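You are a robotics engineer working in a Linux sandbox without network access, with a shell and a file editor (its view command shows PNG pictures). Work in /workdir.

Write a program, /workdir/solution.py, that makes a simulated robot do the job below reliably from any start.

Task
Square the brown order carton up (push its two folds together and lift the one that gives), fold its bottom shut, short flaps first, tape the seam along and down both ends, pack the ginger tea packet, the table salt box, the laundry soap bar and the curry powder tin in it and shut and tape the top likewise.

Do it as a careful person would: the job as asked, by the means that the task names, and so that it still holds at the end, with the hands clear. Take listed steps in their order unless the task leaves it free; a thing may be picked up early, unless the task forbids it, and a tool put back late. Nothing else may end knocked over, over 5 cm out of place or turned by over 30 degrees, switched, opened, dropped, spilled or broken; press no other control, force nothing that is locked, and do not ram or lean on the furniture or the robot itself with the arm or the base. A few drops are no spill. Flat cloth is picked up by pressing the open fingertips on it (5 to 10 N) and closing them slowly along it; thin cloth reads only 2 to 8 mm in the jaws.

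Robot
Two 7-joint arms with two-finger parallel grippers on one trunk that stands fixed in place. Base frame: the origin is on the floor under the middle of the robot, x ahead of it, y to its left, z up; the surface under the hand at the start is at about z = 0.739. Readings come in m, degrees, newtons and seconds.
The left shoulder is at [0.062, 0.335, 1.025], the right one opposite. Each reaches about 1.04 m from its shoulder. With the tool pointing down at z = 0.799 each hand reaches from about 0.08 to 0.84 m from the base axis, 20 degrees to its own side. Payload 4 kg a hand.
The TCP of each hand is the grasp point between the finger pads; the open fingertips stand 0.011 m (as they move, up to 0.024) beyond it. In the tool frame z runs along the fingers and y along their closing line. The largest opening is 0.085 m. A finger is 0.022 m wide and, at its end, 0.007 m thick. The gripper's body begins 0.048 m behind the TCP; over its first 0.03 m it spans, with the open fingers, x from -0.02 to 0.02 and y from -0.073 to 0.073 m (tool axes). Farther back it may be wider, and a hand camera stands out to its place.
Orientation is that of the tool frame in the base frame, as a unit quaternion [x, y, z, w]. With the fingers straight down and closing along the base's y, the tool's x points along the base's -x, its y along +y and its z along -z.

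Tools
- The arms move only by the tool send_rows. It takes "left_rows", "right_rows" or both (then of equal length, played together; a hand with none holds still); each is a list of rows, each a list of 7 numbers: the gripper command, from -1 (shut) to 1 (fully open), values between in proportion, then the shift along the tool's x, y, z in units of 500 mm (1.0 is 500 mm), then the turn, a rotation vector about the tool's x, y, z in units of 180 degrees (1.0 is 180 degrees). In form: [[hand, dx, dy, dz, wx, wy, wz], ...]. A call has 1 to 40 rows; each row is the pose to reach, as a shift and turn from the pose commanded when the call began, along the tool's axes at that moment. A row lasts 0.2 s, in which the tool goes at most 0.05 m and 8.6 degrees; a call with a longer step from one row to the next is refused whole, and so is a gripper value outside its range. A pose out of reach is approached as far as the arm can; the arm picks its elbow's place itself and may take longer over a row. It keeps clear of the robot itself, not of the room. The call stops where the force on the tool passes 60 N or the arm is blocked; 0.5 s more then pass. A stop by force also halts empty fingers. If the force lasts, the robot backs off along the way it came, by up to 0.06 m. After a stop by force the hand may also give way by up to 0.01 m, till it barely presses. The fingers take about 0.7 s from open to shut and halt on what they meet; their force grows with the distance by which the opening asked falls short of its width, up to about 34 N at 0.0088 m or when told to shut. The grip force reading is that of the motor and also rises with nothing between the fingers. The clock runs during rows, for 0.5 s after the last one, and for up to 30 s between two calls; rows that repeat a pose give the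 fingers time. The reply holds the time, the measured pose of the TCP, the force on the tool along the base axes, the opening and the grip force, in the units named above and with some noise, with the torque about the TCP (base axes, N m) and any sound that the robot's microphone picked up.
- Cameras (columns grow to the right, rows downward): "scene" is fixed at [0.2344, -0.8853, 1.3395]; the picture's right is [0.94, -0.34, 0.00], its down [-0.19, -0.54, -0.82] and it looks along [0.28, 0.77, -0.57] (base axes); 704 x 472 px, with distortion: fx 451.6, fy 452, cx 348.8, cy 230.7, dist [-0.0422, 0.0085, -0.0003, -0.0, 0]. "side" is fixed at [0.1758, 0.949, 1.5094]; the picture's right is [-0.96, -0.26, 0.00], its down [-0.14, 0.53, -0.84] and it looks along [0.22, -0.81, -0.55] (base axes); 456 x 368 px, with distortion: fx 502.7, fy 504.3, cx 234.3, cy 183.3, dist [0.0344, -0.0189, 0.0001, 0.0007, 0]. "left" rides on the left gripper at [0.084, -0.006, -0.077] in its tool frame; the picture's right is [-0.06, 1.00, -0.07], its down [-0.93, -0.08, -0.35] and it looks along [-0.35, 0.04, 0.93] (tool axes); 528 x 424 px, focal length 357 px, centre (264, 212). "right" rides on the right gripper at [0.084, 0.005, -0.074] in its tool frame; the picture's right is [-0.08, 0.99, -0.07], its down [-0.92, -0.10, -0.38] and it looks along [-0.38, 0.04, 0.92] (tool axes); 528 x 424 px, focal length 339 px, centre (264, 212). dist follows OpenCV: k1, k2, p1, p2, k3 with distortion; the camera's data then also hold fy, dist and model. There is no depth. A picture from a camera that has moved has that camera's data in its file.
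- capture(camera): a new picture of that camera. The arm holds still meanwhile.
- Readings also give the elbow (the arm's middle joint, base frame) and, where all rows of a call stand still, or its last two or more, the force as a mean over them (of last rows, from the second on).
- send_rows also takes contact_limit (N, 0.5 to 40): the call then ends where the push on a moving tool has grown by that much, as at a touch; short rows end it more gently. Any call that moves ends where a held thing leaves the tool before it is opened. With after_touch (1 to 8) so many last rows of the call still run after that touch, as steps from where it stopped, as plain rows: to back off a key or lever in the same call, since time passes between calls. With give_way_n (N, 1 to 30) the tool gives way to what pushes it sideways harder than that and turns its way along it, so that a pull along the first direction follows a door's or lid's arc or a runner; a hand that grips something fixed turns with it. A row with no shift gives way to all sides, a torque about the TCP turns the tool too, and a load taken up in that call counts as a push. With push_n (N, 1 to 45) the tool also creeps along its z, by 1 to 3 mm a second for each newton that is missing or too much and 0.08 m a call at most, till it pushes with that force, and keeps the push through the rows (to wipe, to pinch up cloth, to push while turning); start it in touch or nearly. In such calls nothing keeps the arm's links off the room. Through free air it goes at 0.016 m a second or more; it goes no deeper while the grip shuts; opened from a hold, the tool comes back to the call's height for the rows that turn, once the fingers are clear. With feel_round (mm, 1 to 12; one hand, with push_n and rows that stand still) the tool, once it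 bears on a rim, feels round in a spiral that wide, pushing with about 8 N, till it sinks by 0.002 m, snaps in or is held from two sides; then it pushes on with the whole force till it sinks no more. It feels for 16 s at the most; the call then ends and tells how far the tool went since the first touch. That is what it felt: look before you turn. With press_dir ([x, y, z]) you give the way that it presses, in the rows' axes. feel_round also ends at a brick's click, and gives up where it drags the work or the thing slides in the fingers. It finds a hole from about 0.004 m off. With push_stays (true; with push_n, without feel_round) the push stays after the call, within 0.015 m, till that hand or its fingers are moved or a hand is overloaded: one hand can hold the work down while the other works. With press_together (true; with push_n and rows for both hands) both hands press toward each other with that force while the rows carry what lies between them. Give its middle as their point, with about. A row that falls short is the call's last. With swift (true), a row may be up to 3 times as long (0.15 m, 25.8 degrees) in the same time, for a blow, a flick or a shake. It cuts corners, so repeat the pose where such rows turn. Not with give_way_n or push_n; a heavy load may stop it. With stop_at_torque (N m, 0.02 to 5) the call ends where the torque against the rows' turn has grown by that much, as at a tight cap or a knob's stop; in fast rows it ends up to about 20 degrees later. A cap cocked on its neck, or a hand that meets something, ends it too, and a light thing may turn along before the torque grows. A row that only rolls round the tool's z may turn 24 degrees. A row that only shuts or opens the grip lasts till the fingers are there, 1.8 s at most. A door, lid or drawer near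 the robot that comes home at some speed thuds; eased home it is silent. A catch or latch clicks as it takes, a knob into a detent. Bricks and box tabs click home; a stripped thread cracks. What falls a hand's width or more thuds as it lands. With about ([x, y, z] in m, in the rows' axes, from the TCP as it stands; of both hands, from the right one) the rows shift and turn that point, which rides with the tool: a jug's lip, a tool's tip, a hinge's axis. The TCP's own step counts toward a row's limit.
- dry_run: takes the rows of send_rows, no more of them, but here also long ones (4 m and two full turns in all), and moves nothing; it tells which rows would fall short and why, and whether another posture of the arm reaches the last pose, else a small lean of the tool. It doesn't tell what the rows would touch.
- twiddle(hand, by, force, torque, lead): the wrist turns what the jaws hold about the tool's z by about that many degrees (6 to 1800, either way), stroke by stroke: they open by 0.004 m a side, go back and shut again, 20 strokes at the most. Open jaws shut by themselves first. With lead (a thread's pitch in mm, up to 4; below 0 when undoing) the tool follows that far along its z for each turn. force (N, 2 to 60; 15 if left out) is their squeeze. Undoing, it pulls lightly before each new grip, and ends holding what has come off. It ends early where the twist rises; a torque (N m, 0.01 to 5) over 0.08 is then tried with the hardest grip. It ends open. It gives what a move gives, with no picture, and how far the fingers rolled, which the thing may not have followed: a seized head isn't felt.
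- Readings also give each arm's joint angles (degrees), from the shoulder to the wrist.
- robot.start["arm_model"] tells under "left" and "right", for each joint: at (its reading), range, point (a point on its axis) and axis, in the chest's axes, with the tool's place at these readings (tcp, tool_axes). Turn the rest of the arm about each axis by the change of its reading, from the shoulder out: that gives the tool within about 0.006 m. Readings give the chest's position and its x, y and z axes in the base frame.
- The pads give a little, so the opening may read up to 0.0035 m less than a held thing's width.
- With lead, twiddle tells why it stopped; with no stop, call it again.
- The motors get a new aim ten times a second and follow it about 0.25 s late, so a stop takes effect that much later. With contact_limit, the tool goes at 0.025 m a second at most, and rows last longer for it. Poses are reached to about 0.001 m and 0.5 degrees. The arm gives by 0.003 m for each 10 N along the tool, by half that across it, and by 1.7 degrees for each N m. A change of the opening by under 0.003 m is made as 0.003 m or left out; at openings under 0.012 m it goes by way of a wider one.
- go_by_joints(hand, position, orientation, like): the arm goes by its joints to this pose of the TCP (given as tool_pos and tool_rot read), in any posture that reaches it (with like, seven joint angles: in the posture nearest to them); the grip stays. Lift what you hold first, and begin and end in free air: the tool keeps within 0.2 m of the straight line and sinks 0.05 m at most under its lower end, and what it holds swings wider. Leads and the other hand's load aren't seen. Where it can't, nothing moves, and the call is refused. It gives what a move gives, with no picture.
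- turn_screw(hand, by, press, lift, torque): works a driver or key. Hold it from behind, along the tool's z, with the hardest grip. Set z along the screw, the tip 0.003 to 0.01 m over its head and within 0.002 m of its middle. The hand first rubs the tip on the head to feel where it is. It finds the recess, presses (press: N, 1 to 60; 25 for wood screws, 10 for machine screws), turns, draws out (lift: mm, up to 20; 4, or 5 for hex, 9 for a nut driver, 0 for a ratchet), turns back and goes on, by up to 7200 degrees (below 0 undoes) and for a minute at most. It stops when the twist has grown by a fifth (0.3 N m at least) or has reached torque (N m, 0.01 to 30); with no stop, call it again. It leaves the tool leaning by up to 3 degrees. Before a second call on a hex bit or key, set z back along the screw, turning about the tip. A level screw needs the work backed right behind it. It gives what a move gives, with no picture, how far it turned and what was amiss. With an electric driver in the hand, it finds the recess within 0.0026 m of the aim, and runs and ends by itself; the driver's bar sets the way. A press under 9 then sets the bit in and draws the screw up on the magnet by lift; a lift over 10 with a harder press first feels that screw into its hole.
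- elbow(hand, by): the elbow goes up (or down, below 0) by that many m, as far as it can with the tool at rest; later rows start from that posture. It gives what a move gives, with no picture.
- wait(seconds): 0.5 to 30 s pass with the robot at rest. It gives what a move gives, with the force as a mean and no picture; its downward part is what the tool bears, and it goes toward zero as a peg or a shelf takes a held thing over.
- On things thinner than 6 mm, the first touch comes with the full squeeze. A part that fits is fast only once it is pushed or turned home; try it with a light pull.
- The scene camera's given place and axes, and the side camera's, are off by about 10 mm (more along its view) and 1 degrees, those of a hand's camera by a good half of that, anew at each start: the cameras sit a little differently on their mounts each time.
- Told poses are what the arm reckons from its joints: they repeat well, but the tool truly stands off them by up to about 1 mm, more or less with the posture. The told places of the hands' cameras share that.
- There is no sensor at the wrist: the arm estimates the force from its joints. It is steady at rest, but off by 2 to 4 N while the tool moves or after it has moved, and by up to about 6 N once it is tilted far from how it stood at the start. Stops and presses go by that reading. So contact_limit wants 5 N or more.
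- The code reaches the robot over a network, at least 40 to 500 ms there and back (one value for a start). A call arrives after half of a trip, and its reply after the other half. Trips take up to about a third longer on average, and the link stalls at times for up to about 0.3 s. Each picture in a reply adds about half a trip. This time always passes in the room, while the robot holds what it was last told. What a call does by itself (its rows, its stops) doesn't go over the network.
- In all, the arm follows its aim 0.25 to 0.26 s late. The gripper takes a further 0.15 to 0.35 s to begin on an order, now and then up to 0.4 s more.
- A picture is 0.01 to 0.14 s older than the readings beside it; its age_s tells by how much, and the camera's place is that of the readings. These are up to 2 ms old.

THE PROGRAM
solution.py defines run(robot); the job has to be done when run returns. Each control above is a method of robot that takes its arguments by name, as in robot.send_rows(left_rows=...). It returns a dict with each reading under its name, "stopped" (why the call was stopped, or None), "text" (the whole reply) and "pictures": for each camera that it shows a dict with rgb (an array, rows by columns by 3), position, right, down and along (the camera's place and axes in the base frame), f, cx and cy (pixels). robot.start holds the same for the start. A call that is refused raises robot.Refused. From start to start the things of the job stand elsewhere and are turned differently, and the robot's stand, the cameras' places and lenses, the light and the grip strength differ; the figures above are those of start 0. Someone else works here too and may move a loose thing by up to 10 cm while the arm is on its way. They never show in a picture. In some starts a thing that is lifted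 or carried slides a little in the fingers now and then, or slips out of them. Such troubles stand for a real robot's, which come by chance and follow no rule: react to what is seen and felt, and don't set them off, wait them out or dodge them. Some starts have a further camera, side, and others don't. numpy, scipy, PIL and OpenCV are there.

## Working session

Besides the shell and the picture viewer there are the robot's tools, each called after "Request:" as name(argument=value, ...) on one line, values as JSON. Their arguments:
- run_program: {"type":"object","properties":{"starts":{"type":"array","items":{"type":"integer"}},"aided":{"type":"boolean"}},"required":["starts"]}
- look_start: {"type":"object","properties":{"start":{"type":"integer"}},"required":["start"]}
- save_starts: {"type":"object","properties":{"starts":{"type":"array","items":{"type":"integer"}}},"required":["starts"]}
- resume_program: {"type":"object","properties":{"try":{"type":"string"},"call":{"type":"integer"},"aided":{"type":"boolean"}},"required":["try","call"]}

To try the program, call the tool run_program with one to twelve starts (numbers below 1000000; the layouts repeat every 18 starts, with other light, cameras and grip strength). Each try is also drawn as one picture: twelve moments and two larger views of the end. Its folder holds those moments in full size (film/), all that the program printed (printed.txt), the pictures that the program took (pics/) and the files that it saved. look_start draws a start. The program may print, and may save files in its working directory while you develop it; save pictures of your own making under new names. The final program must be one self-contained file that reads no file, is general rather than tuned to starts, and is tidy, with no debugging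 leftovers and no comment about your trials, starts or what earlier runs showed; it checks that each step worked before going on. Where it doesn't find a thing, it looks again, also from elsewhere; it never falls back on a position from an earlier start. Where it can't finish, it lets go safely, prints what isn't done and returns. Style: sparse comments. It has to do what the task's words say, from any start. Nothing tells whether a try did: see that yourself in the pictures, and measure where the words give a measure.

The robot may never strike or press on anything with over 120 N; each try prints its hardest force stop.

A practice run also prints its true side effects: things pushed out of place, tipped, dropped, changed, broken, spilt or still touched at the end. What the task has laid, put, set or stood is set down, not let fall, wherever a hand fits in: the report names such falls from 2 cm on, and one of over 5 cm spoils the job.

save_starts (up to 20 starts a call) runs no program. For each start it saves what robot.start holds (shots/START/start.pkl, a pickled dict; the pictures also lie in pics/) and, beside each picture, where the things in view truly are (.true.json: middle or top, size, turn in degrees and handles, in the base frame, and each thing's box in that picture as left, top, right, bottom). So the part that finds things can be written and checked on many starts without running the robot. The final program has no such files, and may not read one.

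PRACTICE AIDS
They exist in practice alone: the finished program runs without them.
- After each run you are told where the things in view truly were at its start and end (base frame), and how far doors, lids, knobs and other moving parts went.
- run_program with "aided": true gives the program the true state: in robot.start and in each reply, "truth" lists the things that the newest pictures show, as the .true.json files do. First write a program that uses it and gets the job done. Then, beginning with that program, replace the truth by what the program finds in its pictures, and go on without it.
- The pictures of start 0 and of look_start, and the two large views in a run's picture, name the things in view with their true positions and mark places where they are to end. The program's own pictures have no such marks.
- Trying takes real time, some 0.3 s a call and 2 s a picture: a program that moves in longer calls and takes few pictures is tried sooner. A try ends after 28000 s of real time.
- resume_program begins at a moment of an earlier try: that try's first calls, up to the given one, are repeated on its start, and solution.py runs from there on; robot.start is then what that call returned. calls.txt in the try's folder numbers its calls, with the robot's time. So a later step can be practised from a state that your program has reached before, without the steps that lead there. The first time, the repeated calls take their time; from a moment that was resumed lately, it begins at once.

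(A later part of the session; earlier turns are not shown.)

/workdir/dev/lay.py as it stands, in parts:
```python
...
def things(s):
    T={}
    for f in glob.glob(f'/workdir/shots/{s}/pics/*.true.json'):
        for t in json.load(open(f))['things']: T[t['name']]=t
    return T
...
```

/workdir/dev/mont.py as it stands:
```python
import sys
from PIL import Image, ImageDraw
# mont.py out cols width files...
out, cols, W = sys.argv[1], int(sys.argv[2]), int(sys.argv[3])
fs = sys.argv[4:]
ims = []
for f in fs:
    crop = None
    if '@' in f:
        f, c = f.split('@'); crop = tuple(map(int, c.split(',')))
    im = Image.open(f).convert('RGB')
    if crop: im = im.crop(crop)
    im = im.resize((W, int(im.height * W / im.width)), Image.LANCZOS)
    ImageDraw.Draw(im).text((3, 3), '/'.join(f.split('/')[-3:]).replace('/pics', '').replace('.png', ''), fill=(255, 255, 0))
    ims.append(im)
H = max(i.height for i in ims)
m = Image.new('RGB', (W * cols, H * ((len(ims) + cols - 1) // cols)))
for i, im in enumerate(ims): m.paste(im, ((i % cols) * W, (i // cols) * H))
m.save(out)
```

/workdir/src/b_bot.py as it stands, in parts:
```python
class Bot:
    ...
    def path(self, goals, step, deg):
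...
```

View /workdir/v/a.png

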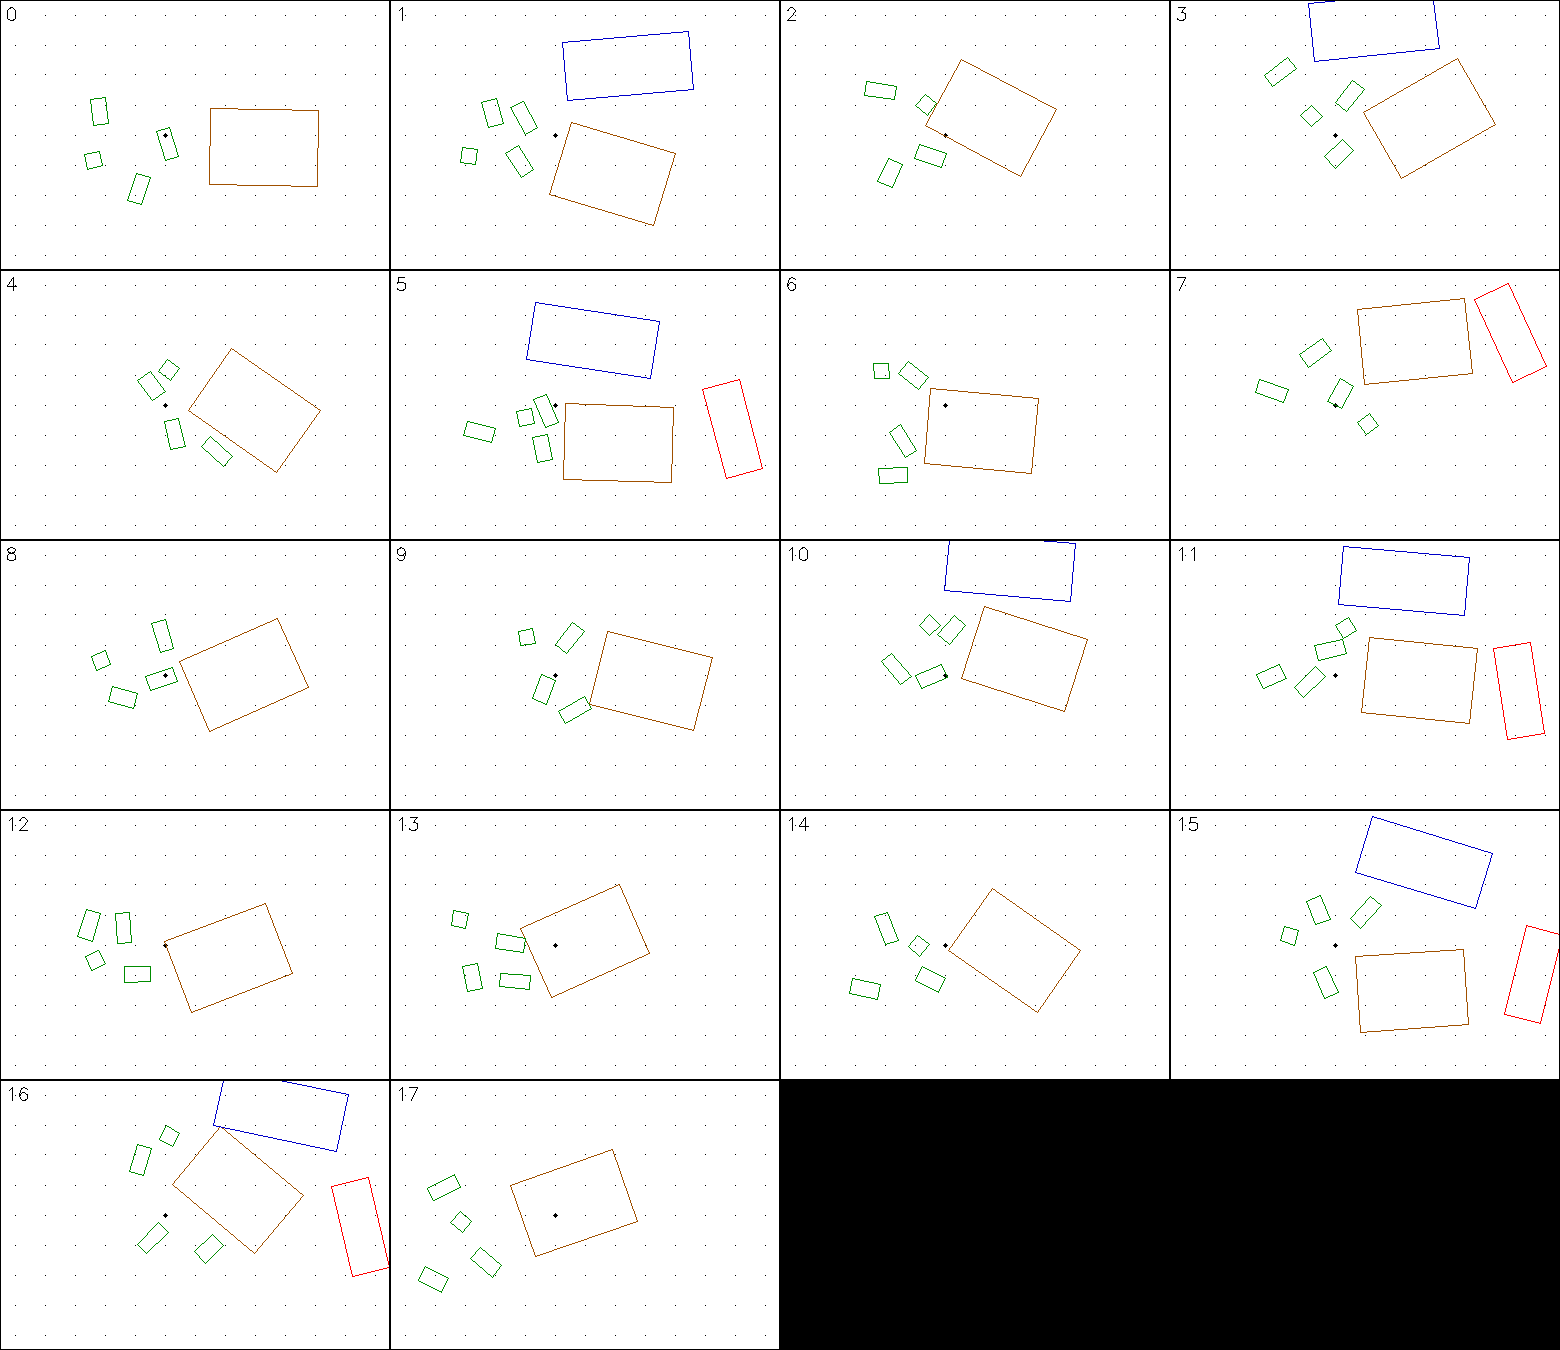

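```bash
cd /workdir && python3 dev/mont.py v/a.png 3 520 runs/021_start17/pics/134_scene.png runs/021_start17/pics/140_left.png runs/021_start17/pics/141_right.png runs/021_start17/pics/142_side.png runs/021_start17/pics/149_left.png runs/021_start17/pics/146_scene.png; cat dev/e2.py dev/e3.py | head -150; tail -45 runs/014_start17/solution.py
```

```text
def run(robot):
    b = Bot(robot)
    T = truth(robot.start)
    c = T['brown order carton']
    z0 = c['foot_top_z'][0]
    o = np.r_[c['centre'][:2], z0]
    u = -turn(Z, c['yaw']) @ X
    v = np.cross(u, Z)
    def tipL(s, h, tilt=0):
        t = math.radians(tilt)
        R = frame(-Z * math.cos(t) - u * math.sin(t), u)
        return o + u * s + Z * (h + 0.022 * math.sin(t)) - R[:, 2] * 0.0212 + R[:, 0] * 0.011, R
    def tipR(s, h):
        R = frame(-Z, -u)
        return o + u * s + Z * h - R[:, 2] * 0.0212 + R[:, 0] * 0.011, R
    b.move(left=b.swing('left', *tipL(0.125, 0.2)), right=b.swing('right', *tipR(-0.275, 0.2)), jaw=dict(left=0.05, right=0.05))
    print(b.joints('left'), b.joints('right'))
    b.move(left=tipL(0.125, 0.02), right=tipR(-0.275, 0.02))
    b.move(left=tipL(0.105, 0.002), right=tipR(-0.262, 0.002), step=0.01)
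    b.move(right=tipR(-0.24, 0.002), opts=dict(contact_limit=6))
    say(b, 'R in')
    s0 = (b.pose('right')[0] - tipR(0, 0)[0]) @ u
    print('s0', s0)
    show(b)
    for a, e in [(2, 8), (8, 15), (15, 30), (30, 60), (60, 90), (90, 80), (80, 70), (70, 60), (60, 45)]:
        ts = np.linspace(a, e, 8)
        b.move(right=[tipR(s0 + 0.152 * (1 - math.cos(t)), 0.002 + 0.138 * math.sin(t) - 0.005) for t in np.radians(ts)],
               left=[tipL(0.105, 0.002, float(np.interp(t, [30, 80], [0, 25])) if e > a else 25) for t in ts], hold=3)
        say(b, f'arc {e}')
        show(b)


def run(robot):
    b = Bot(robot)
    P = np.array([0.5, -0.15, 0.9])
    b.move(right=b.swing('right', np.array([0.52, -0.1, 1.16]) + [0, -0.2, 0], down(-10)))
    for x in (Z, X):
        R = frame(-Y, x)
        b.move(left=b.swing('left', P, R), hold=2)
        print(b.joints('left'), b.last['stopped'])
        b.move(right=(np.array([0.48, -0.16, 1.2]), down(-10) @ turn(Y, 15)), hold=2)
        print(b.joints('right'), b.last['stopped'])
        for j in (0.085, 0.055, 0.0):
            b.grip(left=j)
            b.look('right')
            print('POSE', j, b.last['left_tool_pos'], b.last['left_tool_rot'], b.gap('left'))
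    return {k: [g[k] for g in L] for k in L[0]}


def run(robot):
    b = Bot(robot)
    z0 = 0.744
    c = np.array([0.523, -0.013, 0.8205])
    def clamp(c, yaw, roll, d, beta=25):
        a, h = turn(Z, yaw) @ Y, turn(Z, yaw) @ X
        m = Z * cs(roll)[0] + h * cs(roll)[1]
        out = {}
        for hand, n in (('left', a), ('right', -a)):
            R = frame(-n * cs(beta)[0] - m * cs(beta)[1], m)
            out[hand] = tip_on(R, c + n * (0.107 + d), n, 0.085)
        return out
    d = -0.003
    b.aim = clamp(c, 18.8, -45, d)
    b.jaw = dict(left=0.085, right=0.085)
    c1 = np.array([0.54, -0.08, z0 + 0.19])
    L = [clamp(c + Z * 0.01 + X * 0.01, 10, -45, d), clamp(c + Z * 0.1, 0, -40, d)] + [clamp(c1, 0, r, d) for r in range(-30, 46, 15)]
    b.move(**seq(L), step=0.02, deg=5, hold=2)
    say(b, 'turned'); print(b.joints('left'), b.joints('right')); print(b.last['text'][:300])
    print(box_truth(show(b)))
    c1[2] = z0 + 0.125
    b.move(**clamp(c1, 0, 45, d), step=0.01, hold=2)
    say(b, 'down')
    b.move(**clamp(c1, 0, 45, 0.02), step=0.005)
    b.move(**seq([clamp(c1, 0, 45, 0.05), clamp(c1 + Z * 0.1, 0, 0, 0.06, 70)]))
    c, a, w, hh = box_truth(show(b))
    print(c, a, w, hh)
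    def short(ang, r):
        out = {}
        for hand, n in (('left', a), ('right', -a)):
            R = frame(-Z * cs(18)[0] - n * cs(18)[1], n)
            co, si = cs(ang)
            d, nrm = Z * co - n * si, n * co + Z * si
            out[hand] = tip_on(R, c + n * 0.105 + Z * 0.047 + d * r + nrm * 0.002, nrm, 0)
        return out
    b.move(**short(-30, 0.06), jaw=dict(left=0, right=0), hold=3)
    for a0, a1 in ((-30, 30), (30, 60), (60, 90), (90, 120), (120, 150)):
        b.move(**seq([short(t, np.interp(t, [0, 150], [0.055, 0.04])) for t in np.linspace(a0, a1, 7)]), hold=2)
        say(b, f'short {a1}')
        show(b)
    b.move(**{k: (b.aim[k][0] + Z * 0.13, b.aim[k][1]) for k in ('left', 'right')}, step=0.02)
    show(b, cams=('scene', 'left'))
```

View /workdir/v/a.png

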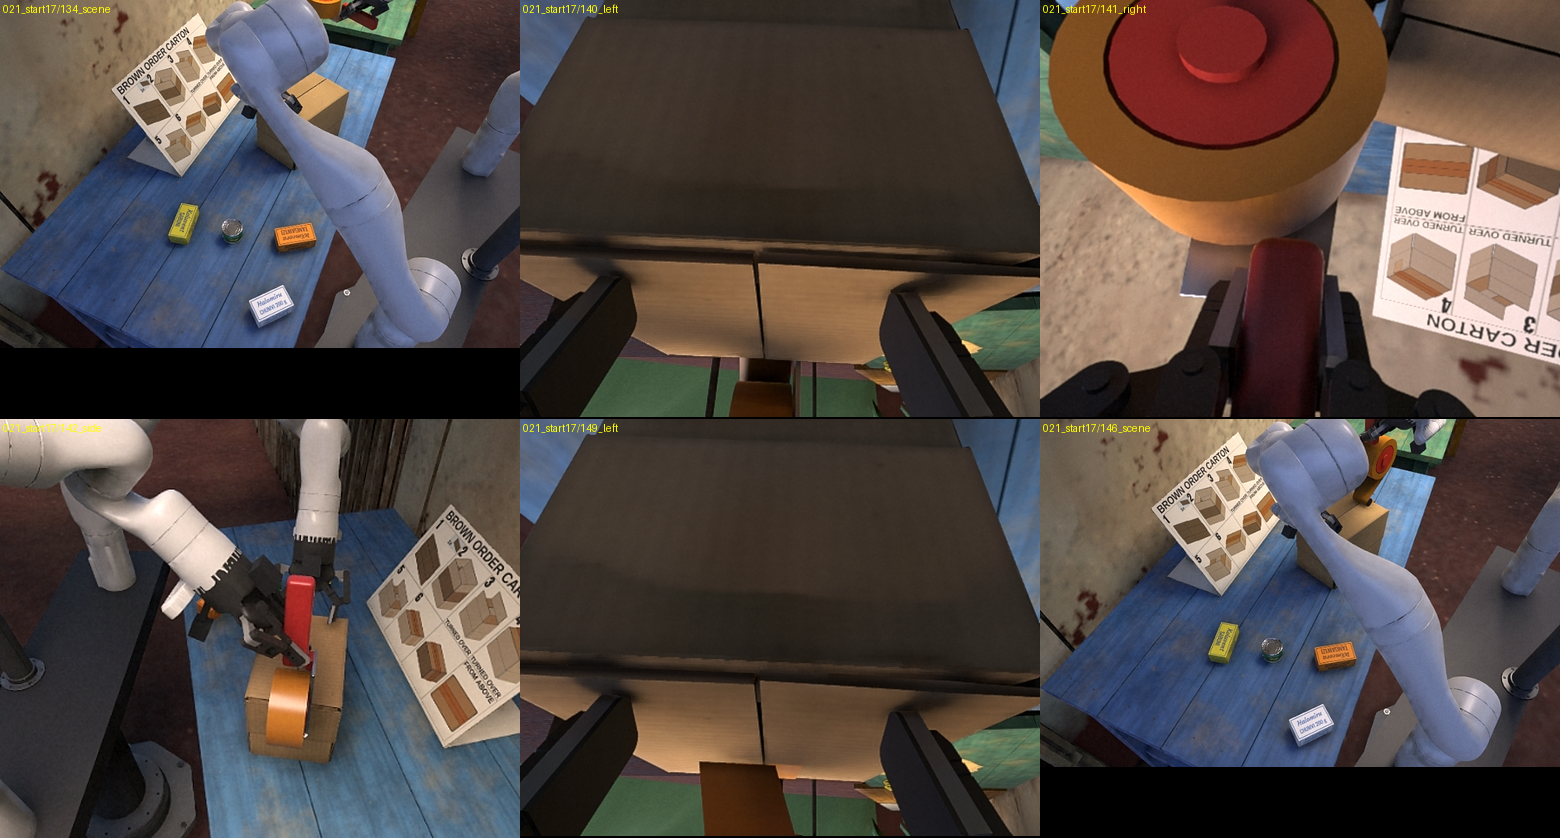

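```bash
cd /workdir && head -5 runs/021_start17/calls.txt; sed -n 94,120p runs/021_start17/calls.txt; cat runs/021_start17/printed.txt | head -40; tail -32 runs/021_start17/solution.py; python3 - <<'E'
import sys; sys.path.insert(0,'dev')
from lay import things
for s in range(18):
    T=things(s)
    print(s, [(n[:8],t.get('centre'),t.get('yaw'),t.get('size')) for n,t in T.items() if 'tape' in n or 'leaflet' in n or 'table' == n[:5] and 'salt' not in n])
E
```

```text
1 8.6 s send_rows
2 9.8 s send_rows
3 11.4 s send_rows
4 12.7 s send_rows
5 14.2 s send_rows
94 199.1 s send_rows
95 200.7 s send_rows
96 205.7 s send_rows
97 205.9 s capture
98 214.7 s send_rows
99 215.9 s send_rows
100 218.8 s send_rows
101 219.0 s capture
102 219.9 s send_rows
103 227.9 s send_rows
104 229.7 s send_rows
105 231.4 s send_rows
106 231.6 s capture
107 231.9 s capture
108 232.2 s capture
109 234.5 s send_rows
110 237.0 s send_rows
111 237.2 s capture
112 237.5 s capture
113 239.2 s send_rows
114 241.1 s send_rows
115 241.3 s capture
116 241.6 s capture
117 241.9 s capture
near t 227.9 stop None | l [0.5505 0.0074 0.935 ] F [0.5, -0.5, 15.4] gap 0.0872 g 5.2 | r [ 0.5207 -0.2129  1.0716] F [-0.3, -1.1, -4.0] gap 0.022 g 40.3
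[-13.    9.7 -55.  114.1  64.1  50.9  98.6]
touch t 229.7 stop None | l [0.5506 0.0086 0.9349] F [0.8, 1.5, 15.4] gap 0.0876 g 5.9 | r [ 0.5235 -0.1862  1.0714] F [-2.0, -6.2, -5.3] gap 0.022 g 40.6
   > heard: rip | stops so far: 2, the hardest at 64 N
s -0.11313564232951702
press t 231.4 stop None | l [0.5506 0.0082 0.9349] F [0.7, 0.9, 15.7] gap 0.0876 g 5.5 | r [ 0.5228 -0.1883  1.0715] F [-1.2, -4.0, -4.0] gap 0.022 g 41.0
   > stops so far: 2, the hardest at 64 N
 [ [0.463, -0.067, 0.871] y-97.0 t90] lbf:100.6 lw:91.2 bbf:90.2 fbf:90.7 rbf:100.0 
up t 234.5 stop None | l [0.5506 0.0081 0.9349] F [0.9, 0.6, 15.5] gap 0.0872 g 6.0 | r [ 0.5228 -0.1879  1.1177] F [-1.8, -2.1, -3.7] gap 0.022 g 41.1
   > stops so far: 2, the hardest at 64 N
over t 237.0 stop None | l [0.5501 0.0075 0.9347] F [1.7, -0.7, 14.3] gap 0.0872 g 4.8 | r [ 0.5268 -0.1517  1.1298] F [-1.2, -1.4, 3.0] gap 0.022 g 40.5
   > heard: rip | stops so far: 2, the hardest at 64 N
 [ [0.463, -0.068, 0.87] y-97.0 t90] lbf:100.6 lw:91.1 bbf:90.7 fbf:90.8 rbf:100.0 
along t 239.2 stop None | l [0.55   0.0075 0.9347] F [1.7, -0.8, 14.3] gap 0.0872 g 5.3 | r [ 0.5311 -0.1128  1.1298] F [0.1, -4.1, 2.7] gap 0.022 g 40.2
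   > heard: rip | stops so far: 2, the hardest at 64 N
lift t 241.1 stop None | l [0.5501 0.0075 0.9347] F [1.6, -0.6, 14.4] gap 0.0872 g 5.1 | r [ 0.5327 -0.1035  1.1664] F [-0.5, -1.0, -4.9] gap 0.022 g 40.7
   > stops so far: 2, the hardest at 64 N
 [ [0.463, -0.068, 0.87] y-97.0 t90] lbf:100.6 lw:91.1 bbf:90.7 fbf:90.8 rbf:100.0 
[{'name': 'red tape gun', 'centre': [0.532, -0.13, 1.119], 'size': [0.307, 0.125, 0.058], 'yaw': -98.0, 'tilt': 90, 'foot_top_z': [0.957, 1.281], 'handles': [[0.536, -0.097, 1.208]]}]


def run(robot):
    b = Bot(robot)
    b.jaw = dict(left=0, right=0)
    b.jaw['left'] = 0.085
    a = turn(Z, -6.5) @ Y
    top = np.array([0.5395, -0.076, 0.923])
    R = frame(-Z * cs(30)[0] - a * cs(30)[1], a)
    hold = lambda z: tip_on(R, top + a * 0.08 + Z * z, Z, 0.085)
    b.aim['left'] = hold(-0.008)
    b.move(left=hold(-0.011))
    G = lambda s, z, tilt=10: gun_at(top + a * s + Z * z, a, tilt)
    b.move(right=b.swing('right', *G(-0.17, 0.02)) + [G(-0.14, -0.045)], hold=2)
    say(b, 'near'); print(b.joints('right'))
    b.move(right=G(-0.11, -0.045), opts=dict(contact_limit=6))
    say(b, 'touch'); note(b)
    s = (b.pose('right')[0] - G(0, -0.045)[0]) @ a
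    print('s', s)
    b.move(right=G(s, -0.045), hold=4)
    say(b, 'press'); note(b)
    show(b, cams=('left', 'right', 'side'))
    b.move(right=G(s, 0.0), step=0.008, hold=2)
    say(b, 'up'); note(b)
    b.move(right=[G(-0.109 - (-0.109 - s) * cs(t)[0], 0.009 * cs(t)[1]) for t in (30, 60, 90)] + [G(-0.08, 0.009)], step=0.008, hold=2)
    say(b, 'over'); note(b)
    show(b, cams=('left', 'scene'))
    b.move(right=G(-0.04, 0.009), step=0.008)
    say(b, 'along'); note(b)
    b.move(right=G(-0.03, 0.05), step=0.008)
    say(b, 'lift'); note(b)
    print([t for n, t in show(b, cams=('left', 'right', 'side')).items() if 'tape' in n])
0 []
1 [('carton l', [0.731, -0.244, 0.872], -85.0, [0.42, 0.193, 0.265])]
2 []
3 [('carton l', [0.864, -0.131, 0.867], -84.0, [0.42, 0.193, 0.265])]
4 []
5 [('carton l', [0.715, -0.126, 0.863], -99.0, [0.42, 0.193, 0.265]), ('red tape', [0.42, -0.593, 0.759], 15.0, [0.307, 0.125, 0.058])]
6 []
7 [('red tape', [0.74, -0.585, 0.773], 25.0, [0.307, 0.125, 0.058])]
8 []
9 []
10 [('carton l', [0.861, -0.216, 0.864], -95.0, [0.42, 0.193, 0.265])]
11 [('carton l', [0.813, -0.23, 0.881], -95.0, [0.42, 0.193, 0.265]), ('red tape', [0.446, -0.613, 0.777], 9.0, [0.307, 0.125, 0.058])]
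12 []
13 []
14 []
15 [('carton l', [0.774, -0.296, 0.872], -107.0, [0.42, 0.193, 0.265]), ('red tape', [0.401, -0.662, 0.768], -14.0, [0.307, 0.125, 0.058])]
16 [('carton l', [0.85, -0.386, 0.864], -102.0, [0.42, 0.193, 0.265]), ('red tape', [0.46, -0.652, 0.76], 13.0, [0.307, 0.125, 0.058])]
17 []
```

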